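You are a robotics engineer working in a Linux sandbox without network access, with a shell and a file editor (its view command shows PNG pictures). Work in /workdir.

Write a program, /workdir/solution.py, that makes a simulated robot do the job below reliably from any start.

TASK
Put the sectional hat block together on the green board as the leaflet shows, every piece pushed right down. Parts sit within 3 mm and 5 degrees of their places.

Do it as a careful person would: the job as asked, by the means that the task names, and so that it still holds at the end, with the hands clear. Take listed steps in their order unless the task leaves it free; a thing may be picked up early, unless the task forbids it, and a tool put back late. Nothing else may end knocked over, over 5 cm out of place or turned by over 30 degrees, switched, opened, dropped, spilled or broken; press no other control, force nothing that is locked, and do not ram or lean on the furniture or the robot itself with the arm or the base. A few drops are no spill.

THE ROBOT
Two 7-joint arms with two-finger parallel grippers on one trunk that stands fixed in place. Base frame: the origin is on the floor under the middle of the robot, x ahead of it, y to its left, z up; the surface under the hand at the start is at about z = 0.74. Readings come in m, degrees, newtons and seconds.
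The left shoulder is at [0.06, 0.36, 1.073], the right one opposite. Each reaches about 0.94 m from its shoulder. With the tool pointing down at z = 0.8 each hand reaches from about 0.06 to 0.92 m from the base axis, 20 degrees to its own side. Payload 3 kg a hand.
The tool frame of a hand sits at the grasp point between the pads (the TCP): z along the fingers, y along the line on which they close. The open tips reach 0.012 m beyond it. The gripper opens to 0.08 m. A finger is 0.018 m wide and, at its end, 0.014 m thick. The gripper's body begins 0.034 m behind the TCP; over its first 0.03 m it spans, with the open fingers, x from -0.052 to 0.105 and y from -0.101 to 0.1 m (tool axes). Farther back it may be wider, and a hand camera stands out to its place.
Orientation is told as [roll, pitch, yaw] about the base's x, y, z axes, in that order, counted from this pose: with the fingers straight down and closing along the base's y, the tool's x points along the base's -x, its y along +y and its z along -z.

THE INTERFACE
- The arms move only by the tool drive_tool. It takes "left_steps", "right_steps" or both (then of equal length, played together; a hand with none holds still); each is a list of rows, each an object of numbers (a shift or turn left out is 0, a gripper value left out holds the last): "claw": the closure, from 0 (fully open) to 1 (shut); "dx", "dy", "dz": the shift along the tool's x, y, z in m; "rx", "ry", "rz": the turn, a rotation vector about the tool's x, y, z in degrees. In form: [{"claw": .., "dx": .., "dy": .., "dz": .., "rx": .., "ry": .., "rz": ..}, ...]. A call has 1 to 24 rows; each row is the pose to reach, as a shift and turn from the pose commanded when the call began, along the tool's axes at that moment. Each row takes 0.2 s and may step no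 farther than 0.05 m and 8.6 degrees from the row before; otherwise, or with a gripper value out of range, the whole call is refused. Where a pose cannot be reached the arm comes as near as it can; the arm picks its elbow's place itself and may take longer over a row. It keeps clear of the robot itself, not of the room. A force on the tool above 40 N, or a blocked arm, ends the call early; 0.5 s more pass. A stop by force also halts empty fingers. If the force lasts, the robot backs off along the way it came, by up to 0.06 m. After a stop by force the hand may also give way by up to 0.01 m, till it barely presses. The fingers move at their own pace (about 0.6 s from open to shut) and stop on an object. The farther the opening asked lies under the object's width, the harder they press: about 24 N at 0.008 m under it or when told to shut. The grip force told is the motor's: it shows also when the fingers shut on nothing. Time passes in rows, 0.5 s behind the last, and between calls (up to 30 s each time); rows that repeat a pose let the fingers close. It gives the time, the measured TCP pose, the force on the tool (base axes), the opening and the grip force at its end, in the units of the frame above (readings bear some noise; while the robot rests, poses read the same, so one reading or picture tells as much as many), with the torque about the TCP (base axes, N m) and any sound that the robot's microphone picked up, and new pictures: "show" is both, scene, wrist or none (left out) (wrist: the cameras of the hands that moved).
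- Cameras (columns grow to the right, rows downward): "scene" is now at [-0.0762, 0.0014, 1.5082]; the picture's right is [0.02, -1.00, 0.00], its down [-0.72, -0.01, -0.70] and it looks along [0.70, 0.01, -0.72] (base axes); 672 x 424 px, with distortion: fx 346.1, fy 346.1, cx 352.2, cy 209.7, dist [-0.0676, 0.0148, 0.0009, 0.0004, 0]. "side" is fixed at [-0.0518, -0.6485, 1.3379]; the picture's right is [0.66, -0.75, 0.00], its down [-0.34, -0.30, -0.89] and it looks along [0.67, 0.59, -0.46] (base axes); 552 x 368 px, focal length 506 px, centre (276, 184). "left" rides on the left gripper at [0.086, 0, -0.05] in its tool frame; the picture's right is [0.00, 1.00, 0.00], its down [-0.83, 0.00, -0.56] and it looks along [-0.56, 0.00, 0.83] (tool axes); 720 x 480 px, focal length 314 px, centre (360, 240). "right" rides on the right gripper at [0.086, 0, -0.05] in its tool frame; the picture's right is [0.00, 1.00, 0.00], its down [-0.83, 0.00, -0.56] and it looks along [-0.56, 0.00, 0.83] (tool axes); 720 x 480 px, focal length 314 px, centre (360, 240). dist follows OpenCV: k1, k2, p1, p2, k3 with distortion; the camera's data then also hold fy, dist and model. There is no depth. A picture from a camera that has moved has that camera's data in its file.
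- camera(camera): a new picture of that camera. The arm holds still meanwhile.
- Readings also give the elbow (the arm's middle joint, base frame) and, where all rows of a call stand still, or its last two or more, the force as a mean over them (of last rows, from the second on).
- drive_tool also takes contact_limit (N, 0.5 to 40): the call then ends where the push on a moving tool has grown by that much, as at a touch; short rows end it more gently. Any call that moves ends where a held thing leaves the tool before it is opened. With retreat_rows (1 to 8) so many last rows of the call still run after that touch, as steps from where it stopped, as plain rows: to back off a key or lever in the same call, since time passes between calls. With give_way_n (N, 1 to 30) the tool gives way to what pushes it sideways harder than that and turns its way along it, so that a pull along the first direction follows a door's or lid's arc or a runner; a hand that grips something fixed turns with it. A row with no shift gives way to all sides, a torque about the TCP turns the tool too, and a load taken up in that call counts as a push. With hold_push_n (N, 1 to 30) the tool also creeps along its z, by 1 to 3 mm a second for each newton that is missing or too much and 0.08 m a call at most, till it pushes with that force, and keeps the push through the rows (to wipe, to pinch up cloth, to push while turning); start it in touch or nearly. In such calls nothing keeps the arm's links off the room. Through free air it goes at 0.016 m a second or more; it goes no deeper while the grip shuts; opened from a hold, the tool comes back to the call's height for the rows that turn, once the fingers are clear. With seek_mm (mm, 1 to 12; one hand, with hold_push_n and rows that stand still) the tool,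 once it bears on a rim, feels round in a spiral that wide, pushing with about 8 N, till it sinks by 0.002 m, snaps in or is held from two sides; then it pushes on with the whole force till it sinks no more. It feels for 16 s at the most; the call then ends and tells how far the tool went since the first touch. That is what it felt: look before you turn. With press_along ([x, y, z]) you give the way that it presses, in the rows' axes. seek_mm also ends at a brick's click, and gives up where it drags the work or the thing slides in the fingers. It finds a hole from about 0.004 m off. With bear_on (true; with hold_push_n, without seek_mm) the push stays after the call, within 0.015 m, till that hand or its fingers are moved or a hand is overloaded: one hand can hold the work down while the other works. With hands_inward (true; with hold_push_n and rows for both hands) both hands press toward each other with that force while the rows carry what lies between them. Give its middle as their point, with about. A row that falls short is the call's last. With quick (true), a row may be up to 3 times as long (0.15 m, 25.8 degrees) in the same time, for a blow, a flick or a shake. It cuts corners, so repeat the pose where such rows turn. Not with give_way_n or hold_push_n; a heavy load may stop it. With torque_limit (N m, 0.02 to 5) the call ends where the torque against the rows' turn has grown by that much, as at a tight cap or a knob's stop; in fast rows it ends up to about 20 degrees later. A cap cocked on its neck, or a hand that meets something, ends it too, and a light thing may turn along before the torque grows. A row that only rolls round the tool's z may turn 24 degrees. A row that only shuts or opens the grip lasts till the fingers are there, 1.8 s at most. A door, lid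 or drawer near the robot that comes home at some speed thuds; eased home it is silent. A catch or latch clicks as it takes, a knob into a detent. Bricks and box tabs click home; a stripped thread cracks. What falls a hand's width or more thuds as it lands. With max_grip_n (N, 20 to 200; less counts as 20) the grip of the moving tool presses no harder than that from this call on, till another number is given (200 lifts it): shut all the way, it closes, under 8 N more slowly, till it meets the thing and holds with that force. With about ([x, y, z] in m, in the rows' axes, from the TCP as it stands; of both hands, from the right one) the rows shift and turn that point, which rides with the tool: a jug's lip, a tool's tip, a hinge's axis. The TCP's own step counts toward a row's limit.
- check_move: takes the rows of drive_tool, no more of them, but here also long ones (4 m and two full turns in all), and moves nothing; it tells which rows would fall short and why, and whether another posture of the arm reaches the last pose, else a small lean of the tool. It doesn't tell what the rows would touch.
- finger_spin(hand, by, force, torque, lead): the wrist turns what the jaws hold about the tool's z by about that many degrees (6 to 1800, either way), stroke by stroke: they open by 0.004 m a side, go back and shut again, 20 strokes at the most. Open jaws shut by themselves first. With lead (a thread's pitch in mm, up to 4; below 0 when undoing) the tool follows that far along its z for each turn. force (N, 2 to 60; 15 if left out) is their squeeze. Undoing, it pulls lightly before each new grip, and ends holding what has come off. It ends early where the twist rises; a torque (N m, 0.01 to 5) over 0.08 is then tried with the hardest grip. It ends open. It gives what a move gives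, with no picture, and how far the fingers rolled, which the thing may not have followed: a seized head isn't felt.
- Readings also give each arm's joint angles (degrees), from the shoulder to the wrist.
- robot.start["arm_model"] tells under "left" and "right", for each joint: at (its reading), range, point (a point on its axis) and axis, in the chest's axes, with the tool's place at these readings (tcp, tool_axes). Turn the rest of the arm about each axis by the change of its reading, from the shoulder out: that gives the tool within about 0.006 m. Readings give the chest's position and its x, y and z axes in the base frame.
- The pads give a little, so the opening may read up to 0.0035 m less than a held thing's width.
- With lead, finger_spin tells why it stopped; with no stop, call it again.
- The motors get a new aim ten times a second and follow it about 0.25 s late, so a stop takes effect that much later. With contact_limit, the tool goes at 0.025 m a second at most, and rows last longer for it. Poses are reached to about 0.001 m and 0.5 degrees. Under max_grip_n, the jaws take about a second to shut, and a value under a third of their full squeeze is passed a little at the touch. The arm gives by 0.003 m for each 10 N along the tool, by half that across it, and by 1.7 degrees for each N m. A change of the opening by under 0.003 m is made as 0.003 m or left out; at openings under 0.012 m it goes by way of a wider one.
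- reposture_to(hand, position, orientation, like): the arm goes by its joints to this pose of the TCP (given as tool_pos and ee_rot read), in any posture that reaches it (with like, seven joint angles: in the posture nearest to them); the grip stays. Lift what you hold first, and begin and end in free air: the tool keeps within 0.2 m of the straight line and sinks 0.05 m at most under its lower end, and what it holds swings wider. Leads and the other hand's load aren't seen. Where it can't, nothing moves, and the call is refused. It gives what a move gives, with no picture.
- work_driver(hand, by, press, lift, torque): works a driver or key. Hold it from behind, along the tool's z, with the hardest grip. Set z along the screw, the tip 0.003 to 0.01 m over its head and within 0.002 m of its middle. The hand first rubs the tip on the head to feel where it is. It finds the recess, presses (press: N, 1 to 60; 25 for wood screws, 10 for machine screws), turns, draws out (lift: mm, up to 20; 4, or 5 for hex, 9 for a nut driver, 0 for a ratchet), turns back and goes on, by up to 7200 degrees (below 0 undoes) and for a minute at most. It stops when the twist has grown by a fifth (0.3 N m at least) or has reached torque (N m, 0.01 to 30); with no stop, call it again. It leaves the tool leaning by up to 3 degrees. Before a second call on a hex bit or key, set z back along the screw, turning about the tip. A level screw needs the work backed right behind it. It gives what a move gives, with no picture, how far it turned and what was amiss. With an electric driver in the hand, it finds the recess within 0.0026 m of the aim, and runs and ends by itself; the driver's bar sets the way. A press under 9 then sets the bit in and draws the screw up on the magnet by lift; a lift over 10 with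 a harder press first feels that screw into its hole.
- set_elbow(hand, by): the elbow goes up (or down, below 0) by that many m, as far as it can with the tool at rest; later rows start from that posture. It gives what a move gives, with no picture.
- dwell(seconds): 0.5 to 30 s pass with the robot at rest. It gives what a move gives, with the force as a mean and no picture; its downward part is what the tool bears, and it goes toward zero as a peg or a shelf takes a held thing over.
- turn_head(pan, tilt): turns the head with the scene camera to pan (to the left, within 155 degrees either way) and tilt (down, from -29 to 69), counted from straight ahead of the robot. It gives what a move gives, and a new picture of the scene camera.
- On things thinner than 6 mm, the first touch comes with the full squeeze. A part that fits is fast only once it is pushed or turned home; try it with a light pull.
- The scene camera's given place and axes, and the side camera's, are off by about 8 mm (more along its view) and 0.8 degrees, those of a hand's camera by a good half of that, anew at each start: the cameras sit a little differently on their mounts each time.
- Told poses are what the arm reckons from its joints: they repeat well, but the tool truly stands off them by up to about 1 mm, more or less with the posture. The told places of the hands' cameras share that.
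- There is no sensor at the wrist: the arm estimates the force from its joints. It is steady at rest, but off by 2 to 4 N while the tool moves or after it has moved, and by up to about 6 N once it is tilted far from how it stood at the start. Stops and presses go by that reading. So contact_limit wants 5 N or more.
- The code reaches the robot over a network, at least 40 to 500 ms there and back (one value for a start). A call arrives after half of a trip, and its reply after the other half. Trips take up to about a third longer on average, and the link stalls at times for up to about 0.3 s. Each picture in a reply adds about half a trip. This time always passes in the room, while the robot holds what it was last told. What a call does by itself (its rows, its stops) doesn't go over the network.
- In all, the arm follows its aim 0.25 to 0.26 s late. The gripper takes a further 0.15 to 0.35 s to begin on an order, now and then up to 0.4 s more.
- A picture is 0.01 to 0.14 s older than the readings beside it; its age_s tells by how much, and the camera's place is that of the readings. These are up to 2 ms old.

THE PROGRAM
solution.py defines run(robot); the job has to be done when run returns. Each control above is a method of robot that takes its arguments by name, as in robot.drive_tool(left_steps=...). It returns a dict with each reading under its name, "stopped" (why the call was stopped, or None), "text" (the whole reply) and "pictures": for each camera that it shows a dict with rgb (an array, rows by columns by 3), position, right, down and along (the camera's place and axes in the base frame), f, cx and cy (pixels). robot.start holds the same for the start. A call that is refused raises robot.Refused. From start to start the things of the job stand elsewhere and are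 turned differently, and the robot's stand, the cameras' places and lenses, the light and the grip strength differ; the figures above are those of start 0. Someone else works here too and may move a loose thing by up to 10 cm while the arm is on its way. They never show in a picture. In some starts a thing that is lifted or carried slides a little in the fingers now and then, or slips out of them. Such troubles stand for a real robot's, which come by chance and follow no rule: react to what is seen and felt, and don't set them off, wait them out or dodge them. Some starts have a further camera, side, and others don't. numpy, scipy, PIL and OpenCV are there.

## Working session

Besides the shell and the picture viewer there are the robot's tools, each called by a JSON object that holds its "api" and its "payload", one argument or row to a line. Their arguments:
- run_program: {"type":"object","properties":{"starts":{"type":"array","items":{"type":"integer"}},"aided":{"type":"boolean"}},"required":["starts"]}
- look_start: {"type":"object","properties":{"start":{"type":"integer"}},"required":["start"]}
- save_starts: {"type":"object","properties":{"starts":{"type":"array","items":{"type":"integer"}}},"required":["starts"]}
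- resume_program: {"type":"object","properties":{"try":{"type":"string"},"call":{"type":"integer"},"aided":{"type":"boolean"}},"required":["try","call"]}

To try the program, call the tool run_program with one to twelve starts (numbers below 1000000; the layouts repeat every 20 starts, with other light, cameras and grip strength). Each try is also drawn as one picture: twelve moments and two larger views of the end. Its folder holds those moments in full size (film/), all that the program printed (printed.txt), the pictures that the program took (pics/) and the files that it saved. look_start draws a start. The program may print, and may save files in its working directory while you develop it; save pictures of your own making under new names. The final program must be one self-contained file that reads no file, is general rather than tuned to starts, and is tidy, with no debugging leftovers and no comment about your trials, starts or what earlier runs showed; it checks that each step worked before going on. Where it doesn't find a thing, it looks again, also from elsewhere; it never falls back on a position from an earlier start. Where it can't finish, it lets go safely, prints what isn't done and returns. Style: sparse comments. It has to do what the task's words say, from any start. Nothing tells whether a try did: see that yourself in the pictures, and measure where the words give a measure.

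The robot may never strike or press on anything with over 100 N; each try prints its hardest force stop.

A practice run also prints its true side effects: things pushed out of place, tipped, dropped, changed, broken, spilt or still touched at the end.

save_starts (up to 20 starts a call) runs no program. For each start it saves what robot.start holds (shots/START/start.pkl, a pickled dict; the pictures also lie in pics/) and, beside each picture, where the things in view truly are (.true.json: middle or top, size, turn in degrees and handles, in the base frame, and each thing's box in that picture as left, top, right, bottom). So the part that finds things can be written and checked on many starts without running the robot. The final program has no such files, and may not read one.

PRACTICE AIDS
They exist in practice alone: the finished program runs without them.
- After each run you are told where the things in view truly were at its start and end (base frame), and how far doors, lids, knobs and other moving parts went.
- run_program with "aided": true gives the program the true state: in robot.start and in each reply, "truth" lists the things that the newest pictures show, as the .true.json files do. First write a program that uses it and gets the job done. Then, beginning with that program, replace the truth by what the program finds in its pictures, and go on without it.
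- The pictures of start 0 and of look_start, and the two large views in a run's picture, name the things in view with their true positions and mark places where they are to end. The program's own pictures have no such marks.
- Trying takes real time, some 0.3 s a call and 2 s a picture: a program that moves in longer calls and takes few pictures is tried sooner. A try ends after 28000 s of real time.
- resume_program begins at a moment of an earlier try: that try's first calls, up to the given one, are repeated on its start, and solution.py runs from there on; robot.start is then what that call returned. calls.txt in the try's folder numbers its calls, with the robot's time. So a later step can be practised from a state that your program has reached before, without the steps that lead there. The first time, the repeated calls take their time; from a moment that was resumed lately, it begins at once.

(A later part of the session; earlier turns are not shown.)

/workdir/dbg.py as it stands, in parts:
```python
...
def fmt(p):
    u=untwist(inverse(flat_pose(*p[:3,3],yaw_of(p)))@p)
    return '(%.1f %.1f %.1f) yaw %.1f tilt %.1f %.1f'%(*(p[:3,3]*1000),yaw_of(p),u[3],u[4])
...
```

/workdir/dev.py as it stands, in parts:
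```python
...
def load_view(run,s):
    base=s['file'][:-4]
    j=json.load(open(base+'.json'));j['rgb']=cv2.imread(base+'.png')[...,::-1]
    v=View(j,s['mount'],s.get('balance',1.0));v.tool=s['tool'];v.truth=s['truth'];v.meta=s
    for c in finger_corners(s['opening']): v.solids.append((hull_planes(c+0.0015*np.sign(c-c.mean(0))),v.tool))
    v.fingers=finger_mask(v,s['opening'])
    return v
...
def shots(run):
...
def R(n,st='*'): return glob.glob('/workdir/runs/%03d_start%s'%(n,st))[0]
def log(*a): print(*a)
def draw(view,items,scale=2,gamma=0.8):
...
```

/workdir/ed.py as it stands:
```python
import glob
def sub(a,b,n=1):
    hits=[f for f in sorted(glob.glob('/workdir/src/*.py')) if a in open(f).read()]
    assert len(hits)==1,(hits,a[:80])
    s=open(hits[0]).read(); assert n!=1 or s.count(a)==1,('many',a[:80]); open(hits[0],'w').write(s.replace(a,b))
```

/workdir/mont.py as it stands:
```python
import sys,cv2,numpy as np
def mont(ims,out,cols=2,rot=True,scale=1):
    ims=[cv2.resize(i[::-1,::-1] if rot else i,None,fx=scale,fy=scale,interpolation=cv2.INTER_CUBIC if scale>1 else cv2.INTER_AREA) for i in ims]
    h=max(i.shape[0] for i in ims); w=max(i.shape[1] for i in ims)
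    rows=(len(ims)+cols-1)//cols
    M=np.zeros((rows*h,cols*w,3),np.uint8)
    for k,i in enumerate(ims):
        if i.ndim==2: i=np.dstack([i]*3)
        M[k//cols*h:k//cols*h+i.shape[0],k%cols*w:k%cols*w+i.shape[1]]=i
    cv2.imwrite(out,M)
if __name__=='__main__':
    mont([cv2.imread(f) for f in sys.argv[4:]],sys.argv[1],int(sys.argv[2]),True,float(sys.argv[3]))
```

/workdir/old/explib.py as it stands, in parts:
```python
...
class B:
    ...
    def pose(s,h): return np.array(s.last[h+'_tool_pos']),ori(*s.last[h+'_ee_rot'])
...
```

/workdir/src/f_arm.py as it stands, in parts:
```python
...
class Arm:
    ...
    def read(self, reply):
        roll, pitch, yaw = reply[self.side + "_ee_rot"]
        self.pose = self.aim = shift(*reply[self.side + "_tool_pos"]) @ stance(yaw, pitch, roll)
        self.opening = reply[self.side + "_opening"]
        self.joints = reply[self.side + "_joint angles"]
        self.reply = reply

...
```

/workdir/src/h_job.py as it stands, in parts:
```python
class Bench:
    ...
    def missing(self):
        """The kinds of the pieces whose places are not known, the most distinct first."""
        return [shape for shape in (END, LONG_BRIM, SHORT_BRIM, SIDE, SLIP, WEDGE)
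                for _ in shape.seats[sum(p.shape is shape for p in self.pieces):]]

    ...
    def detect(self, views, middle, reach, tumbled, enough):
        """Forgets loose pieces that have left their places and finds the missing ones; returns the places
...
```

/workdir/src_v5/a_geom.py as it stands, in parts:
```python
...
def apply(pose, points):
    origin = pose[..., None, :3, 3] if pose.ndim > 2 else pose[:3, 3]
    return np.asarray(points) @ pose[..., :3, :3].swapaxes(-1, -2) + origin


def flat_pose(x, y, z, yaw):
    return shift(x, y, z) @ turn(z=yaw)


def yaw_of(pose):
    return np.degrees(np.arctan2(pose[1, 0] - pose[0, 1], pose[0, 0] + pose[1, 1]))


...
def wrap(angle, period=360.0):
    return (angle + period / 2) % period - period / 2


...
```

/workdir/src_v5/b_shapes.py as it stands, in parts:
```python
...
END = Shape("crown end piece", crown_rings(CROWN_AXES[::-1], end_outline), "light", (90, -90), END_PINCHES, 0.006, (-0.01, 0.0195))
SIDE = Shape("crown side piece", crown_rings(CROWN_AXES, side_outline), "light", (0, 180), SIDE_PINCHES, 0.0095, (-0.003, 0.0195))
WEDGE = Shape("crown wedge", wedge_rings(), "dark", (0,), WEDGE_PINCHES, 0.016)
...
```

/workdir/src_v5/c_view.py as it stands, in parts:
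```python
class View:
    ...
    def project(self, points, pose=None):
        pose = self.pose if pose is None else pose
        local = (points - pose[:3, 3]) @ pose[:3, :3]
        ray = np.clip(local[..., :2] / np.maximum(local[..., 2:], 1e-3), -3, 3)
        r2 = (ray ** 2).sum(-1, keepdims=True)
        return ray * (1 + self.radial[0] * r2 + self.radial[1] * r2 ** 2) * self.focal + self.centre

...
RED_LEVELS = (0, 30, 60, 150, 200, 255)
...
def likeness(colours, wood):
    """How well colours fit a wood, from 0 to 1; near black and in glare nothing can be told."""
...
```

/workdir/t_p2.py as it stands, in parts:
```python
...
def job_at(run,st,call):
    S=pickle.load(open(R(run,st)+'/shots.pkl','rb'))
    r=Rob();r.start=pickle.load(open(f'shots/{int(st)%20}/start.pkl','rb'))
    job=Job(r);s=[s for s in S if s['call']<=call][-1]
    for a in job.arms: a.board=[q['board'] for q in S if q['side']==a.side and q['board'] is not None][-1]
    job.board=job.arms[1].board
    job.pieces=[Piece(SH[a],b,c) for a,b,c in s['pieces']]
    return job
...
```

View /workdir/tmp/m.png

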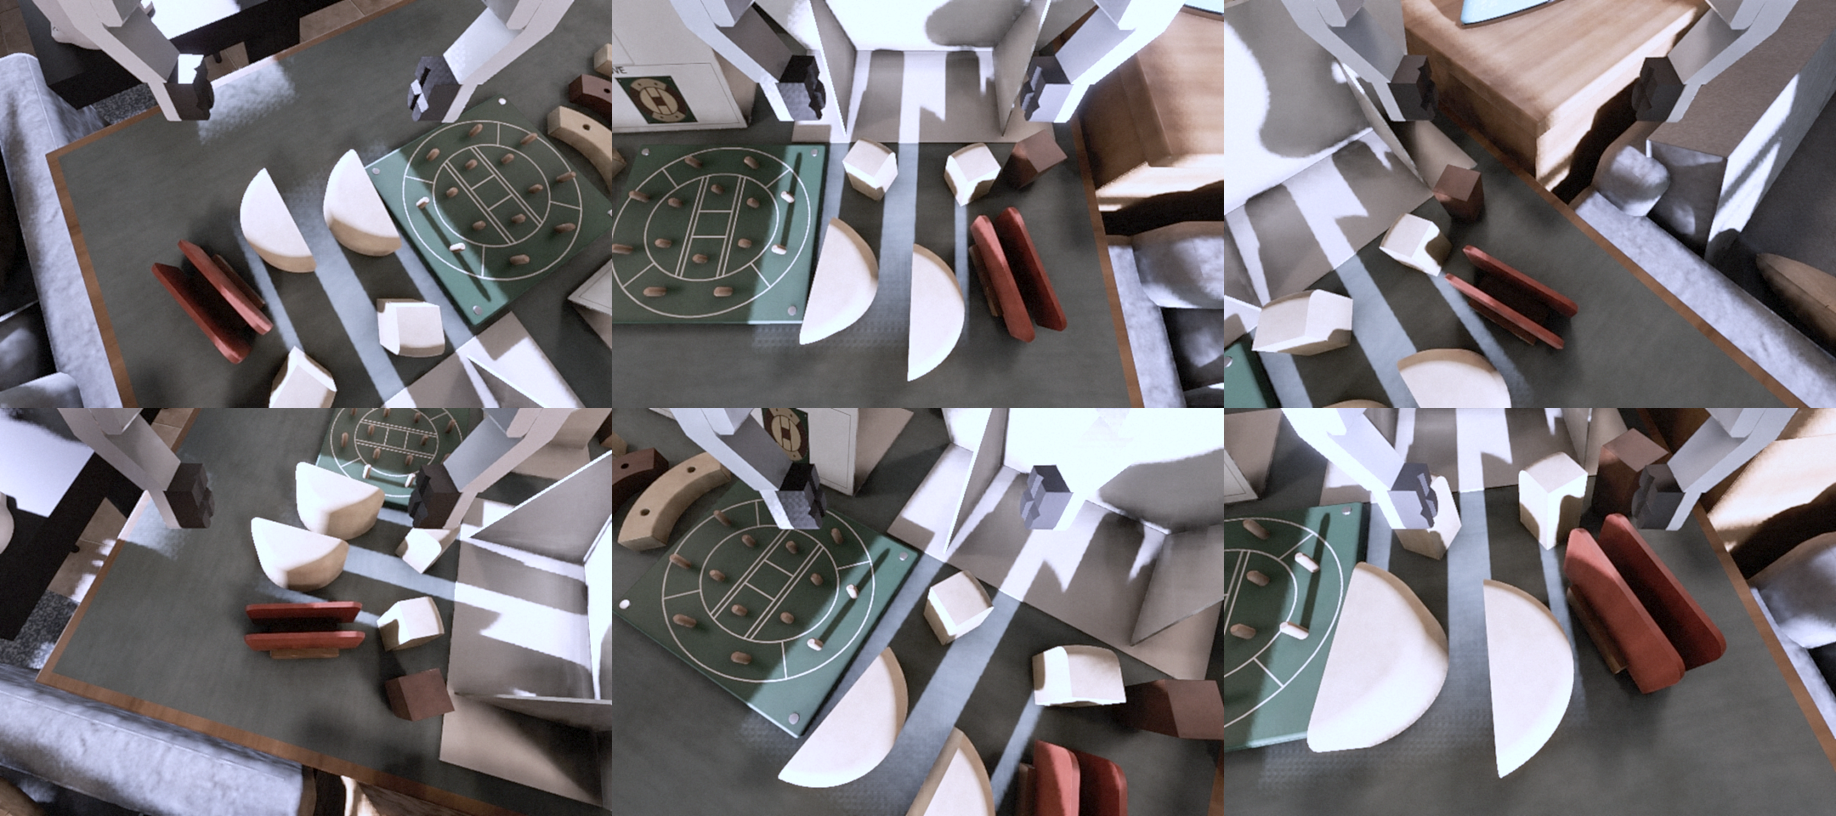

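```bash
cd /workdir && cat dev.py | head -60; cat > t41.py <<'E'
exec(open('/workdir/dev.py').read())
S=shots(R(32,'112'))
P=[(END,flat_pose(.587,-.280,.74,-92)),(END,flat_pose(.6155,-.1766,.74,-98.3)),(SIDE,flat_pose(.7649,-.1966,.74,-30.4))]
C=[]
for s in S[14:20]:
    v=load_view(0,s)
    for sh,p in P:
        m=np.zeros(v.rgb.shape[:2],np.uint8);cv2.fillConvexPoly(m,cv2.convexHull(v.project(apply(p,sh.corners)).astype(np.int32)),1)
        m=cv2.erode(m,np.ones((5,5)))*(1-v.fingers);C.append(v.rgb[m>0])
C=np.vstack(C);t=np.log((C[:,0]+15)/(C[:,1]+15));b=np.log((C[:,1]+15)/(C[:,2]+15))
print(S[15]['balance'])
for lo,hi in((0,100),(100,150),(150,180),(180,200),(200,210),(210,220),(220,230),(230,260)):
    k=(C[:,0]>=lo)&(C[:,0]<hi)
    if k.sum(): print(lo,hi,'%.2f'%k.mean(),'rgb',np.median(C[k],0).round(),'tint',np.percentile(t[k],[5,50,95]).round(3),'g/b',np.percentile(b[k],[5,50,95]).round(3),'like %.2f'%likeness(C[k],'light').mean())
E
python t41.py
```

```text
import glob,pickle,time,json
exec(''.join(open(f).read() for f in sorted(glob.glob('/workdir/src/*.py'))))
exec(open('/workdir/dbg.py').read())
from mont import mont
def load_view(run,s):
    base=s['file'][:-4]
    j=json.load(open(base+'.json'));j['rgb']=cv2.imread(base+'.png')[...,::-1]
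    v=View(j,s['mount'],s.get('balance',1.0));v.tool=s['tool'];v.truth=s['truth'];v.meta=s
    for c in finger_corners(s['opening']): v.solids.append((hull_planes(c+0.0015*np.sign(c-c.mean(0))),v.tool))
    v.fingers=finger_mask(v,s['opening'])
    return v
def finger_mask(v,o):
    M=np.zeros(v.rgb.shape[:2],np.uint8)
    for c in finger_corners(o):
        cv2.fillConvexPoly(M,cv2.convexHull(v.project(apply(v.tool,c+.003*np.sign(c-c.mean(0)))).round().astype(np.int32)),1)
    return M
def shots(run):
    S=pickle.load(open(run+'/shots.pkl','rb'))
    F=[f for f in glob.glob(run+'/pics/*.png') if f.endswith(('left.png','right.png')) and '/000_' not in f]
    F.sort(key=lambda f:int(f.split('/')[-1].split('_')[0]))
    for s,f in zip(S,F[len(F)-len(S):] if len(F)>len(S) else F): s['file']=f
    S=[s for s in S if 'file' in s]
    if 'balance' not in S[0]:
        for side in ('left','right'):
            b=[q['board'] for q in S if q['side']==side and q['board'] is not None]
            if not b: continue
            bal=table_tint([load_view(0,s) for s in S if s['side']==side and s['tag']=='find_board'],b[0])
            for s in S:
                if s['side']==side: s['balance']=bal
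    return S
def R(n,st='*'): return glob.glob('/workdir/runs/%03d_start%s'%(n,st))[0]
def log(*a): print(*a)
def draw(view,items,scale=2,gamma=0.8):
    im=(255*np.clip(view.rgb[...,::-1]/255,0,1)**gamma).astype(np.uint8)
    im=cv2.resize(im,None,fx=scale,fy=scale,interpolation=cv2.INTER_CUBIC)
    for shape,pose in items:
        if shape is None: P=apply(pose,LINE_POINTS)
        elif isinstance(shape,np.ndarray): P=apply(pose,shape)
        else: P=apply(pose,shape.points[vis(shape,apply(inverse(pose),view.pose[:3,3]))])
        for u in (view.project(P)+.5)*scale-.5:
            cv2.circle(im,tuple(np.round(u*16).astype(int)),12,(255,255,0),-1,cv2.LINE_AA,4)
    return im
def all_truth(S):
    T={}
    for s in S:
        for t in s['truth'] or []:
            if t['name'] in SH and not any(t['name']==u['name'] and np.linalg.norm(np.subtract(t['centre'],u['centre']))<.01 for u in T.values()): T[len(T)]=t
    return [Piece(SH[t['name']],truth_pose(t)) for t in T.values()]
def label_image(v,pieces):
    L=np.full(v.rgb.shape[:2],255,np.uint8)
    for k in np.argsort([-np.linalg.norm(p.pose[:3,3]-v.pose[:3,3]) for p in pieces]):
        p=pieces[k]
        if ((p.pose[:3,3]-v.pose[:3,3])@v.pose[:3,2])<.05: continue
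        for part in (brim_parts(p.shape.rings.shape[1]//2) if len(p.shape.solids)>1 else [slice(None)]):
            px=v.project(apply(p.pose,p.shape.rings[:,part].reshape(-1,3)))
            cv2.fillConvexPoly(L,cv2.convexHull(px.round().astype(np.int32)),int(k))
    for c in finger_corners(v.meta['opening']):
        px=v.project(apply(v.tool,c+.003*np.sign(c-c.mean(0))));cv2.fillConvexPoly(L,cv2.convexHull(px.round().astype(np.int32)),254)
    return L

[1.0823944  1.         0.85500145]
0 100 0.03 rgb [87. 70. 60.] tint [0.107 0.175 0.291] g/b [0.058 0.141 0.219] like 0.81
100 150 0.10 rgb [129. 105.  90.] tint [0.113 0.189 0.259] g/b [0.032 0.136 0.169] like 0.83
150 180 0.10 rgb [161. 133. 116.] tint [0.09  0.174 0.21 ] g/b [-0.002  0.121  0.149] like 0.92
180 200 0.03 rgb [191. 177. 181.] tint [0.028 0.069 0.134] g/b [-0.07  -0.022  0.059] like 0.53
200 210 0.03 rgb [205. 197. 213.] tint [0.017 0.034 0.074] g/b [-0.084 -0.069 -0.019] like 0.18
210 220 0.07 rgb [216. 210. 228.] tint [0.013 0.026 0.048] g/b [-0.089 -0.077 -0.05 ] like 0.09
220 230 0.16 rgb [225. 221. 242.] tint [0.001 0.019 0.033] g/b [-0.1   -0.085 -0.069] like 0.07
230 260 0.49 rgb [236. 240. 264.] tint [-0.075 -0.017  0.023] g/b [-0.145 -0.095 -0.075] like 0.21
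```

{"api": "save_starts", "payload": {
  "starts": [200,201,202,203,204,205,206,207,208,209,210,211,212,213,214,215,216,217,218,219]
}}

```text
shots/200: start.pkl, pics/000_scene.true.json, pics/000_right.true.json, pics/000_left.true.json, pics/000_side.true.json
shots/201: start.pkl, pics/000_scene.true.json, pics/000_right.true.json, pics/000_left.true.json, pics/000_side.true.json
shots/202: start.pkl, pics/000_scene.true.json, pics/000_right.true.json, pics/000_left.true.json, pics/000_side.true.json
shots/203: start.pkl, pics/000_scene.true.json, pics/000_right.true.json, pics/000_left.true.json, pics/000_side.true.json
shots/204: start.pkl, pics/000_scene.true.json, pics/000_right.true.json, pics/000_left.true.json, pics/000_side.true.json
shots/205: start.pkl, pics/000_scene.true.json, pics/000_right.true.json, pics/000_left.true.json, pics/000_side.true.json
shots/206: start.pkl, pics/000_scene.true.json, pics/000_right.true.json, pics/000_left.true.json, pics/000_side.true.json
shots/207: start.pkl, pics/000_scene.true.json, pics/000_right.true.json, pics/000_left.true.json, pics/000_side.true.json
shots/208: start.pkl, pics/000_scene.true.json, pics/000_right.true.json, pics/000_left.true.json, pics/000_side.true.json
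shots/209: start.pkl, pics/000_scene.true.json, pics/000_right.true.json, pics/000_left.true.json, pics/000_side.true.json
shots/210: start.pkl, pics/000_scene.true.json, pics/000_right.true.json, pics/000_left.true.json, pics/000_side.true.json
shots/211: start.pkl, pics/000_scene.true.json, pics/000_right.true.json, pics/000_left.true.json, pics/000_side.true.json
shots/212: start.pkl, pics/000_scene.true.json, pics/000_right.true.json, pics/000_left.true.json, pics/000_side.true.json
shots/213: start.pkl, pics/000_scene.true.json, pics/000_right.true.json, pics/000_left.true.json, pics/000_side.true.json
shots/214: start.pkl, pics/000_scene.true.json, pics/000_right.true.json, pics/000_left.true.json, pics/000_side.true.json
shots/215: start.pkl, pics/000_scene.true.json, pics/000_right.true.json, pics/000_left.true.json, pics/000_side.true.json
shots/216: start.pkl, pics/000_scene.true.json, pics/000_right.true.json, pics/000_left.true.json, pics/000_side.true.json
shots/217: start.pkl, pics/000_scene.true.json, pics/000_right.true.json, pics/000_left.true.json, pics/000_side.true.json
shots/218: start.pkl, pics/000_scene.true.json, pics/000_right.true.json, pics/000_left.true.json, pics/000_side.true.json
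shots/219: start.pkl, pics/000_scene.true.json, pics/000_right.true.json, pics/000_left.true.json, pics/000_side.true.json
```

```bash
cd /workdir && cat > t42.py <<'E'
import cv2,sys,numpy as np,glob
ims=[]
for st in sys.argv[1:]:
    f=glob.glob('shots/%s/pics/000_scene.png'%st) or glob.glob('runs/*_start%s/pics/*_scene.png'%st)
    im=cv2.imread(sorted(f)[0])[110:260,150:600].copy();im=cv2.resize(im,(360,120),interpolation=cv2.INTER_AREA);cv2.putText(im,st,(3,115),0,.5,(0,255,255),1);ims.append(im)
while len(ims)%4: ims.append(ims[0]*0)
cv2.imwrite('tmp/m.png',np.vstack([np.hstack(ims[i:i+4]) for i in range(0,len(ims),4)]))
E
python t42.py $(seq 200 219) 112 110 114 116
```

```text
(no output)
```

View /workdir/tmp/m.png

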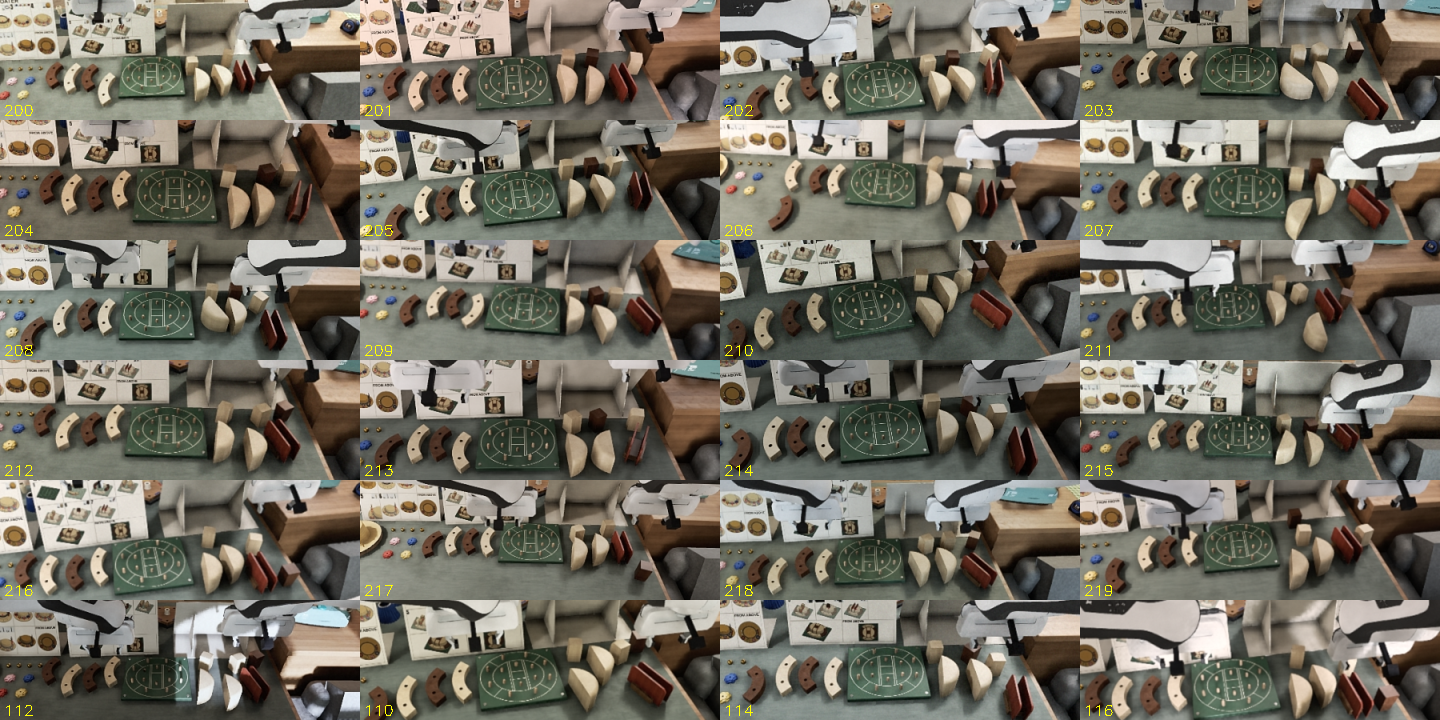

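```bash
cd /workdir && sed -n 1,14p t_p2.py | cut -c1-220; cat > t43.py <<'E'
# replay surveys: t43.py RUN[:start]...
exec(open('t_p2.py').read().split("if __name__")[0])
def log(*a): pass
for a in sys.argv[1:]:
    run,_,st=a.partition(':')
    for d in sorted(glob.glob('runs/%03d_start%s'%(int(run),st or '*'))):
        st=d.split('start')[1];S=shots(d);G=[[s for s in S if s['tag']=='survey' and s['side']==side][:6] for side in('left','right')]
        if not G[1]: continue
        job=job_at(int(run),st,G[1][-1]['call']);job.pieces=[];job.slots=[];out=[]
        job.found=lambda piece,support,views:out.append('%s%.2f'%(piece.shape.name.split()[-2][0]+piece.shape.name.split()[-1][0],support))
        for g,sign in zip(G,(1,-1)):
            job.board=g[0]['board'];job.detect([load_view(0,s) for s in g],job.board[:2,3]+[-.05,.36*sign],.3,False,.45)
        old=[q for q in S if q['call']>G[1][-1]['call']][0]['pieces']
        new=[p.shape.name+fmt(p.pose) for p in job.pieces if not any(n==p.shape.name and np.linalg.norm(q[:3,3]-p.pose[:3,3])<.004 and abs(wrap(yaw_of(q)-yaw_of(p.pose),180 if p.shape is WEDGE else 360))<4 for n,q,_ in old)]
        print(run,st,' '.join(out),'MISSING' if job.missing() else '',new or '',flush=True)
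E
python - <<'E'
from ed import sub
sub('''RED_LEVELS = (0, 30, 60, 150, 200, 255)
TINTS = {"light": ((0, 0.12, 0.12, 0.1, 0.06, 0.03), (0.1, 0.33, 0.27, 0.23, 0.19, 0.14)),
         "dark": ((0, 0.2, 0.2, 0.15, 0.11, 0.1), (0.1, 0.58, 0.5, 0.42, 0.35, 0.2)),
         "red": ((0, 0.4, 0.48, 0.42, 0.32, 0.25), (0.1, 1.0, 1.1, 0.9, 0.8, 0.7))}


def likeness(colours, wood):
    """How well colours fit a wood, from 0 to 1; near black and in glare nothing can be told."""
    red = colours[..., 0]
    tint = np.log((red + 15) / (colours[..., 1] + 15))
    low, high = (np.interp(red, RED_LEVELS, band) for band in TINTS[wood])
    fit = np.clip(0.5 + np.minimum(tint - low, high - tint) / 0.05, 0, 1)
    return 0.3 + (fit - 0.3) * np.clip(np.minimum(red - 6, 250 - colours[..., 1]) / 30, 0, 1)
''','''RED_LEVELS = (0, 30, 60, 150, 200, 255)
TINTS = {"light": ((0, 0.12, 0.12, 0.1, 0.06, 0.03), (0.1, 0.33, 0.27, 0.23, 0.19, 0.14)),
         "dark": ((0, 0.2, 0.2, 0.15, 0.11, 0.1), (0.1, 0.58, 0.5, 0.42, 0.35, 0.2)),
         "red": ((0, 0.4, 0.48, 0.42, 0.32, 0.25), (0.1, 1.0, 1.1, 0.9, 0.8, 0.7))}


def likeness(colours, wood):
    """How well colours fit a wood, from 0 to 1. Near black nothing can be told; glare may well be light wood."""
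    red, green = colours[..., 0], colours[..., 1]
    tint = np.log((red + 15) / (green + 15))
    low, high = (np.interp(red, RED_LEVELS, band) for band in TINTS[wood])
    fit = np.clip(0.5 + np.minimum(tint - low, high - tint) / 0.05, 0, 1)
    fit = 0.3 + (fit - 0.3) * np.clip(np.minimum(red - 6, 250 - green) / 30, 0, 1)
    return np.maximum(fit, np.clip((green - 165) / 50, 0, 0.75)) if wood == "light" else fit
''')
E
(python t43.py 32 > tmp/a.txt 2>&1 &  python t43.py 28 26 25 23 > tmp/b.txt 2>&1; wait); cat tmp/a.txt tmp/b.txt | cut -c1-330
```

```text
exec(open('dev.py').read())
import sys
class Rob: pass
def job_at(run,st,call):
    S=pickle.load(open(R(run,st)+'/shots.pkl','rb'))
    r=Rob();r.start=pickle.load(open(f'shots/{int(st)%20}/start.pkl','rb'))
    job=Job(r);s=[s for s in S if s['call']<=call][-1]
    for a in job.arms: a.board=[q['board'] for q in S if q['side']==a.side and q['board'] is not None][-1]
    job.board=job.arms[1].board
    job.pieces=[Piece(SH[a],b,c) for a,b,c in s['pieces']]
    return job
if __name__=='__main__':
  for st_,call,sh in (('6',263,WEDGE),('12',282,WEDGE),('13',226,SIDE)):
    job=job_at(22,st_,call)
32 110 bp0.85 bp0.87 bp0.81 bp0.81 ep0.83 ep0.91 sp0.82 sp0.78 ss0.64 ss0.64 cw0.75  
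32 111 bp0.75 bp0.79 bp0.84 bp0.75 ep0.88 ep0.89 sp0.81 sp0.83 ss0.71 ss0.69 cw0.64  
32 112 bp0.84 bp0.84 bp0.76 bp0.68 ep0.72 ep0.69 sp0.55 sp0.51 ss0.67 ss0.58 cw0.63  ['crown end piece(586.1 -279.9 740.5) yaw -92.0 tilt 0.0 -0.0', 'crown side piece(758.3 -330.2 740.2) yaw 26.0 tilt 0.0 0.0', 'crown side piece(765.1 -195.2 740.1) yaw -29.9 tilt -0.0 0.0']
32 113 bp0.87 bp0.82 bp0.76 bp0.74 ep0.88 ep0.92 sp0.69 sp0.78 ss0.66 ss0.67 cw0.71  
32 114 bp0.81 bp0.80 bp0.76 bp0.75 ep0.90 ep0.93 sp0.86 sp0.89 ss0.64 ss0.68 cw0.75  
32 115 bp0.79 bp0.81 bp0.74 bp0.69 ep0.76 ep0.65 sp0.75 sp0.68 ss0.62 ss0.67 cw0.62  
32 116 bp0.86 bp0.81 bp0.80 bp0.80 ep0.83 ep0.86 sp0.77 sp0.80 ss0.64 ss0.61 cw0.68  
32 117 bp0.84 bp0.82 bp0.73 bp0.71 ep0.73 ep0.83 sp0.78 sp0.69 ss0.65 ss0.67 cw0.62  
32 118 bp0.87 bp0.85 bp0.82 bp0.73 ep0.86 ep0.89 sp0.82 sp0.81 ss0.68 ss0.64 cw0.55  
32 119 bp0.85 bp0.86 bp0.85 bp0.79 ep0.84 ep0.91 sp0.78 sp0.50 ss0.70 ss0.72 cw0.70  ['crown side piece(663.9 -575.9 740.0) yaw 14.4 tilt -0.0 -0.0']
28 41 bp0.87 bp0.86 bp0.78 bp0.80 ep0.85 ep0.85 sp0.88 sp0.86 ss0.69 ss0.68 cw0.68  
28 45 bp0.82 bp0.77 bp0.79 bp0.82 ep0.82 ep0.91 sp0.79 sp0.73 ss0.67 ss0.63 cw0.71  
28 57 bp0.83 bp0.83 bp0.81 bp0.73 ep0.81 ep0.80 sp0.85 sp0.79 ss0.65 ss0.66 cw0.65  
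28 59 bp0.86 bp0.88 bp0.80 bp0.71 ep0.88 ep0.94 sp0.84 sp0.78 ss0.71 ss0.69 cw0.66  
26 0 bp0.74 bp0.82 bp0.72 bp0.66 ep0.73 ep0.77 sp0.80 sp0.77 ss0.63 ss0.63 cw0.62  
26 1 bp0.83 bp0.90 bp0.79 bp0.71 ep0.84 ep0.86 sp0.85 sp0.82 ss0.68 ss0.69 cw0.69  
26 18 bp0.83 bp0.78 bp0.77 bp0.67 ep0.88 ep0.94 sp0.86 sp0.83 ss0.68 ss0.68 cw0.68  
26 3 bp0.79 bp0.80 bp0.77 bp0.74 ep0.84 ep0.85 sp0.83 sp0.81 ss0.61 ss0.57 cw0.67  
26 7 bp0.80 bp0.80 bp0.73 bp0.70 ep0.78 ep0.58 sp0.81 sp0.79 ss0.65 ss0.67 cw0.60  
26 8 bp0.88 bp0.85 bp0.81 bp0.77 ep0.77 ep0.73 sp0.74 sp0.70 ss0.62 ss0.68 cw0.67  
25 14 bp0.84 bp0.76 bp0.76 bp0.75 ep0.73 ep0.80 sp0.76 sp0.71 ss0.64 ss0.63 cw0.63  
25 15 bp0.86 bp0.85 bp0.75 bp0.79 ep0.90 ep0.95 sp0.80 sp0.83 ss0.64 ss0.63 cw0.74  
25 2 bp0.79 bp0.75 bp0.70 bp0.67 ep0.83 ep0.85 sp0.85 sp0.79 ss0.69 ss0.65 cw0.65  
25 6 bp0.75 bp0.78 bp0.80 bp0.75 ep0.78 ep0.69 sp0.72 sp0.69 ss0.61 ss0.60 cw0.54  
23 12 bp0.87 bp0.87 bp0.81 bp0.76 ep0.76 ep0.74 sp0.77 sp0.75 ss0.65 ss0.65 cw0.54  
23 13 bp0.86 bp0.86 bp0.80 bp0.74 ep0.83 ep0.89 sp0.79 sp0.68 ss0.65 ss0.62 cw0.63  
23 14 bp0.84 bp0.75 bp0.75 bp0.75 ep0.74 ep0.80 sp0.78 sp0.72 ss0.64 ss0.60 cw0.64  
23 15 bp0.84 bp0.82 bp0.74 bp0.77 ep0.89 ep0.95 sp0.81 sp0.84 ss0.65 ss0.63 cw0.75  
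23 2 bp0.80 bp0.77 bp0.71 bp0.68 ep0.88 ep0.85 sp0.84 sp0.81 ss0.70 ss0.65 cw0.67  
23 6 bp0.76 bp0.81 bp0.80 bp0.76 ep0.77 ep0.69 sp0.70 sp0.69 ss0.61 ss0.60 cw0.54  
```

```bash
cd /workdir && python - <<'E'
from ed import sub
sub('''        for hint in self.detect(views, place, 0.2, True, 0.65):''','''        for hint in self.detect(views, place, 0.2, True, 0.65 - 0.12 * self.searches):''')
E
for s in 110 111 113 114 115 116 117 118 119; do echo "-- $s: $(awk '/== crown wedge/{t=1} t' runs/032_start$s/log.txt | grep -E "down early|inspect|== sizing|passed its limit|push" | head -24 | sed -E 's/.*down early [0-9.]+ \[([^,]*), ([^,]*), ([^,]*),.*/d(\1 \3)/; s/.*inspect \[([^,]*), ([^,]*),.*/I(\1 \2)/; s/.*seat (-?[0-9]+) (.).*/| S\1\2/; s/^\[([0-9]+)\].*passed its limit.*/STOP@\1/; s/.*push ([^ ]*) .*/push\1/' | tr '\n' ' ')"; done; python - <<'E'
exec(open('/workdir/dev.py').read())
S=shots(R(32,'110'));ims=[]
for s in S:
    if s['call'] in range(320,324) and s['tag']=='finish' or s['call'] in (340,342,350) or s['tag']=='side_views' and s['call']<343:
        v=load_view(0,s);c=v.project(apply(s['board'],(0,0,.08))).astype(int);im=draw(v,[],3,1)
        x,y=np.clip(c[0]*3-280,0,2160-560),np.clip(c[1]*3-220,0,1440-440);ims.append(im[y:y+440,x:x+560]);print(s['call'],s['tag'])
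cv2.imwrite('tmp/m.png',np.hstack(ims[:3]))
E
```

```text
-- 110: d(0.3 15.2) I(0.7 -0.6) | S90r d(0.9 74.6) d(2.1 75.3) d(0.1 74.2) d(0.3 74.0) STOP@445 STOP@460 STOP@461 STOP@613 STOP@636 
-- 111: d(0.4 14.6) I(-0.1 1.1) | S-90r | S-90l d(-3.3 75.1) d(-1.8 73.9) d(0.1 10.2) I(-0.8 -1.5) | S90r d(-0.3 12.0) I(-0.1 -1.3) 
-- 113: d(0.7 15.9) I(-0.6 0.0) | S90r d(-1.1 73.5) d(-0.8 12.8) I(0.7 -1.5) | S-90r d(-0.6 11.8) I(0.6 -1.5) 
-- 114: d(-0.4 15.2) I(-0.8 0.3) | S-90r d(0.0 12.1) I(0.4 -0.9) | S90r d(-0.2 12.1) I(-0.1 -1.2) STOP@393 I(-0.7 -1.2) 
-- 115: d(-0.4 15.9) I(0.9 -0.3) | S90r d(-0.3 14.9) I(1.0 1.9) | S-90r d(-0.5 12.2) I(-1.3 -1.5) 
-- 116: d(-0.2 14.7) I(-0.0 -5.9) | S-90r d(-0.1 11.9) I(1.3 -1.3) | S90r d(0.3 12.6) I(0.7 1.2) 
-- 117: d(1.0 16.2) I(-0.0 7.1) | S-90r d(-0.2 10.3) I(-0.5 -1.0) | S90r d(1.4 75.1) d(1.9 75.0) d(1.6 74.6) d(2.6 74.8) | S90l d(-0.5 14.9) I(0.4 -1.7) 
-- 118: d(-0.1 14.7) I(-0.5 3.9) | S-90r d(-0.0 11.6) I(-0.8 -1.2) | S90r d(-0.4 11.6) I(-1.4 -0.1) 
-- 119: d(0.9 14.6) I(1.0 0.9) | S-90r d(0.2 11.0) I(0.3 -0.7) | S90r d(0.1 73.8) d(-0.5 73.6) d(-0.5 11.6) I(-1.4 -1.2) 
340 side_views
342 refit_load
350 refit_load
```

View /workdir/tmp/m.png

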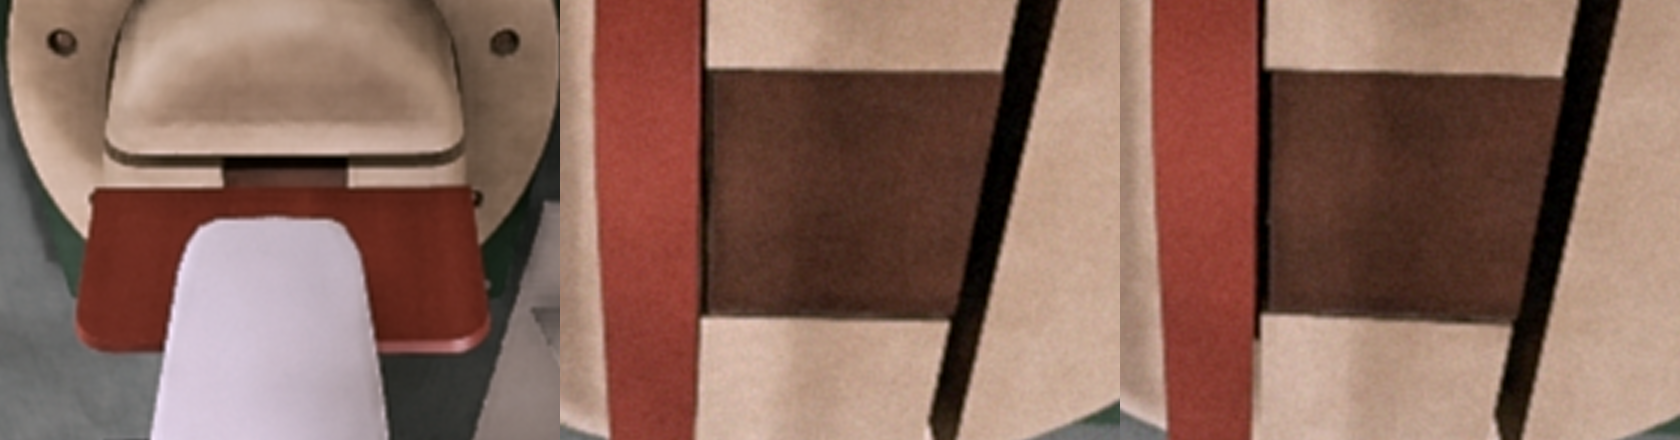

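```bash
cd /workdir && for d in runs/02[5-8]_* runs/032_*; do awk '/== crown wedge seat 0/{t=1;g=$0} /== sizing/{t=0} t&&/held/{h=$0} t&&/down early/{d=$0} t&&/inspect/{split(g,a,/[][]/); split(d,b,/[][]/); split($0,c,/[][]/); split(c[4],e,","); sub(/ *== crown wedge seat 0 /,"",a[3]); split(b[4],f,","); printf "%s %s G[%s]%s[%s] down %s %s %s y=%s\n", substr(FILENAME,6,3) substr(FILENAME,15,3), substr(a[3],1,1), a[4], a[5], a[6], f[1],f[2],f[4], e[2]}' $d/log.txt; done | sed 's/  */ /g; s/, /,/g; s/ tool//'
```

```text
02514/ r G[0,0,74] ax 1 [125,-6,0] down -0.4 0.2 0.1 y= 0.2
02515/ r G[0,0,74] ax 1 [17,6,0] down -0.2 0.6 0.2 y= 2.9
0252/l r G[0,0,74] ax 1 [-10,6,0] down -0.2 0.8 -0.0 y= -0.5
0256/l r G[0,0,74] ax 1 [98,-6,0] down 0.6 -0.0 0.2 y= -0.7
0260/l l G[0,0,74] ax 1 [-181,-6,0] down 0.1 0.3 -0.1 y= 1.0
02618/ r G[0,0,74] ax 1 [170,-6,0] down 0.6 0.2 0.2 y= 0.0
0267/l r G[0,0,74] ax 1 [0,6,0] down 0.1 -0.3 0.0 y= -0.2
02841/ r G[0,0,74] ax 1 [-17,6,0] down 0.1 0.2 -0.1 y= 0.6
02845/ l G[0,0,74] ax 1 [0,6,0] down 0.5 -0.6 0.1 y= -0.5
02857/ r G[0,0,74] ax 1 [-18,-6,0] down -0.1 0.2 -0.1 y= 0.3
02859/ r G[0,0,74] ax 1 [90,-6,0] down 0.4 -0.2 0.2 y= 0.3
02859/ r G[0,0,74] ax 1 [90,-6,0] down 0.4 -0.2 0.2 y= 2.5
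032110 r G[0,0,74] ax 1 [30,-3,5] down 0.3 -0.8 -0.1 y= -0.6
032111 l G[0,0,74] ax 1 [-150,3,-5] down 0.4 0.0 -0.0 y= 1.1
032113 r G[-8,0,74] ax 1 [-64,-5,-3] down 0.7 -0.3 -0.0 y= 0.0
032114 r G[0,0,74] ax 1 [126,5,4] down -0.4 -0.2 -0.0 y= 0.3
032115 r G[0,0,74] ax 1 [17,-2,6] down -0.4 0.5 0.1 y= -0.3
032116 r G[0,0,74] ax 1 [93,6,0] down -0.2 -0.1 -0.0 y= -5.9
032117 r G[0,0,74] ax 1 [-18,-2,-6] down 1.0 -0.2 0.2 y= 7.1
032118 r G[8,0,77] ax 1 [153,-11,-21] down -0.1 0.3 0.2 y= 3.9
032119 r G[0,0,74] ax 1 [3,0,-6] down 0.9 0.5 -0.1 y= 0.9awk: fatal: cannot open file `runs/027_start8/log.txt' for reading: No such file or directory
```

```bash
cd /workdir && python - <<'E'
exec(open('/workdir/dev.py').read())
ims=[]
for st in('116','117','118'):
    S=shots(R(32,st));s=[s for s in S if s['tag']=='finish' and sum(c is not None for a,b,c in s['pieces'])==8][-1]
    v=load_view(0,s);c=v.project(apply(s['board'],(0,0,.075))).astype(int);im=draw(v,[],2.5,.7)
    x,y=np.clip(int(c[0]*2.5)-200,0,1400),np.clip(int(c[1]*2.5)-170,0,860);ims.append(im[y:y+340,x:x+400])
cv2.imwrite('tmp/m.png',np.hstack(ims))
E
```

```text
(no output)
```

View /workdir/tmp/m.png

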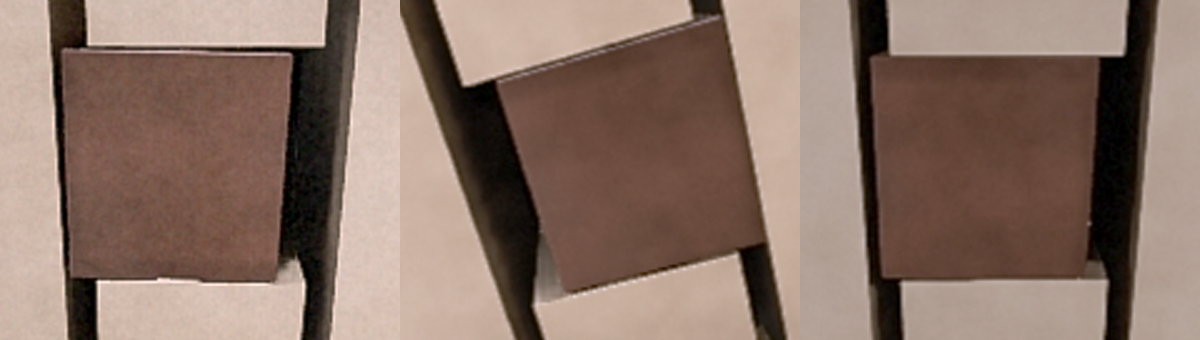

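```bash
cd /workdir && for s in 116 117 118; do awk '/== crown wedge seat 0/{t=1} /== sizing/{t=0} t' runs/032_start$s/log.txt | grep -E "shut|down early|press" | cut -c1-130; done; n=$(awk '/== crown wedge seat 0/{t=1} t&&/down early/{print;exit}' runs/032_start117/log.txt | tr -d '[]' | cut -d' ' -f1); awk -v n=$n '$1>=n && $1<=n+8' runs/032_start117/joints.txt | cut -c1-70;  awk -v n=$n '$1>=n && $1<=n+8' runs/032_start117/calls.txt | tr '\n' ';'
```

```text
[306]   shut [0.6, -0.4, -0.5, 0.0, -0.1, 0.3] 0.75 0.0451
[312]   down early 15.0 [-0.2, -0.1, 14.7, -0.0, 0.1, 0.1] F [-0.2, -1.8, 0.0] open 45.1 t 647
[318]   press 1.1 F [-2.1, -1.4, 8.1] open 0.0 t 657
[276]   shut [0.2, -0.0, 0.2, 0.2, -0.0, -0.4] 0.84 0.0452
[282]   down early 15.3 [1.0, -0.2, 16.2, 0.2, -0.0, 0.1] F [0.0, -0.5, -1.8] open 45.2 t 485
[288]   press -0.1 F [-3.2, -0.1, 5.8] open 0.0 t 493
[270]   shut [0.0, 0.8, -0.5, -0.4, -0.0, 0.2] 0.96 0.0451
[276]   down early 13.9 [-0.1, 0.3, 14.7, 0.2, 0.1, -0.1] F [0.4, -1.3, 0.5] open 45.1 t 510
[282]   press 0.5 F [-3.9, -2.3, 9.2] open 0.0 t 519
282 drive r [692, -30, 848] [0, -6, 0] [35, 42, -8, 92, 4, 40, 26] el 
283 drive r [691, -30, 848] [0, -6, 0] [35, 42, -8, 92, 4, 40, 26] el 
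284 drive r [692, -30, 857] [0, -6, 0] [35, 41, -8, 93, 4, 41, 26] el 
285 drive r [691, -30, 866] [0, -6, 0] [35, 40, -9, 93, 4, 42, 26] el 
286 drive r [692, -30, 871] [0, 0, 0] [33, 42, -7, 87, 6, 51, 25] el [
287 drive r [692, -30, 871] [0, 0, 0] [33, 42, -7, 87, 6, 51, 25] el [
288 drive r [692, -30, 845] [0, 0, 0] [33, 45, -7, 86, 6, 50, 24] el [
289 drive r [692, -30, 867] [0, 0, 0] [33, 43, -7, 86, 6, 52, 25] el [
290 drive r [725, -40, 927] [0, 10, -16] [28, 49, -7, 65, 12, 74, 35] 
282 485.4 s drive_tool;283 487.0 s drive_tool;284 487.7 s drive_tool;285 488.6 s drive_tool;286 489.4 s drive_tool;287 490.8 s drive_tool;288 493.3 s drive_tool;289 494.3 s drive_tool;290 496.0 s drive_tool;
```

```bash
cd /workdir && cat > exp1.py <<'E'
import numpy as np
def run(robot):
    def show(tag,r):
        p=robot.camera(camera='right');w=[t for t in p['truth'] if t['name']=='crown wedge']
        print(tag,'open %.1f'%(r['right_opening']*1e3),'grip',r['right_gripper_force'],r['right_tool_pos'],[(t['centre'],t['tilt']) for t in w])
    def d(rows,**k): return robot.drive_tool(right_steps=rows,**k)
    show('held',robot.start)
    c=1-(.0452+.0012)/.08
    show('released',d([dict(claw=c)]*2))
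    s=np.sin(np.radians(6))
    show('rise',d([dict(dz=-.01,dx=-.001)]))
    show('rise',d([dict(dz=-.009,dx=-.001)]))
    show('turn',d([dict(dz=-.005,ry=6)]))
    show('shut',d([dict(claw=1)]*2))
    show('press',d([dict(dz=.004*i) for i in range(1,8)],contact_limit=15))
    show('up',d([dict(dz=-.012),dict(dz=-.025)]))
E
cp exp1.py solution.py
```

```text
(no output)
```

{"api": "resume_program", "payload": {
  "try": "032_start117",
  "call": 282,
  "aided": true
}}

```text
start 117: the program ran to its end; ended at 495 s after 15 calls; force stops 0; side effects: none; picture: runs/034_start117/film.png
truly, at the start (base frame, m): long brim piece middle [0.686, 0.167, 0.752], turned 2.0 degrees; short brim piece middle [0.69, 0.25, 0.752], turned 90.0 degrees; crown end piece middle [0.597, -0.239, 0.777], turned -99.0 degrees; crown side piece middle [0.724, -0.246, 0.777], turned -73.0 degrees; sizing slip middle [0.64, -0.412, 0.782], turned -90.0 degrees; long brim piece middle [0.69, 0.33, 0.752], turned 0.0 degrees; short brim piece middle [0.668, 0.425, 0.752], turned 81.0 degrees; crown end piece middle [0.624, -0.337, 0.777], turned -99.0 degrees; crown side piece middle [0.768, -0.398, 0.777], turned -87.0 degrees; sizing slip middle [0.64, -0.448, 0.782], turned -90.0 degrees; crown wedge middle [0.505, -0.486, 0.777], turned 72.0 degrees; slip holder middle [0.64, -0.43, 0.751], turned -90.0 degrees; leaflet middle [0.925, 0.193, 0.873], turned -86.0 degrees
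truly, at the end (base frame, m): long brim piece middle [0.777, -0.03, 0.77], turned -90.0 degrees; short brim piece middle [0.692, -0.127, 0.77], turned -90.0 degrees; crown end piece middle [0.693, -0.089, 0.795], turned -90.0 degrees; crown side piece middle [0.645, -0.03, 0.795], turned 90.0 degrees; sizing slip middle [0.64, -0.412, 0.782], turned -90.0 degrees; long brim piece middle [0.607, -0.03, 0.77], turned 90.0 degrees; short brim piece middle [0.692, 0.067, 0.77], turned 90.0 degrees; crown end piece middle [0.691, 0.029, 0.795], turned 90.0 degrees; crown side piece middle [0.739, -0.03, 0.795], turned -89.0 degrees; sizing slip middle [0.64, -0.448, 0.782], turned -90.0 degrees; crown wedge middle [0.692, -0.031, 0.795], turned 90.0 degrees; leaflet middle [0.925, 0.193, 0.873], turned -86.0 degrees; yellow felt flower middle [0.605, 0.53, 0.746], turned -67.0 degrees; leaflet middle [0.926, -0.32, 0.873], turned 90.0 degrees; red felt flower middle [0.605, 0.615, 0.746], turned -90.0 degrees; slip holder middle [0.64, -0.43, 0.751], turned -90.0 degrees
held open 45.2 grip 35.9 [0.6924, -0.0303, 0.8479] [([0.692, -0.03, 0.812], 0)]
released open 46.4 grip 0.1 [0.6923, -0.0304, 0.8475] [([0.692, -0.031, 0.795], 0)]
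rise open 46.4 grip 0.1 [0.6911, -0.0305, 0.8573] [([0.692, -0.031, 0.795], 0)]
rise open 46.4 grip 0.1 [0.6916, -0.0305, 0.8666] [([0.692, -0.031, 0.795], 0)]
turn open 46.4 grip 0.1 [0.6909, -0.03, 0.8715] [([0.692, -0.031, 0.795], 0)]
shut open 0.0 grip 27.3 [0.6911, -0.0304, 0.8716] [([0.692, -0.031, 0.795], 0)]
press open 0.0 grip 28.2 [0.691, -0.03, 0.8448] [([0.692, -0.031, 0.795], 0)]
up open 0.0 grip 27.8 [0.691, -0.0305, 0.8685] [([0.692, -0.031, 0.795], 0)]
```

```bash
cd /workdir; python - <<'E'
s=open('exp1.py').read()
s=s.replace("    show('released',d([dict(claw=c)]*2))\n","").replace("'held'","'released'")
open('solution.py','w').write(s)
E
```

```text
(no output)
```

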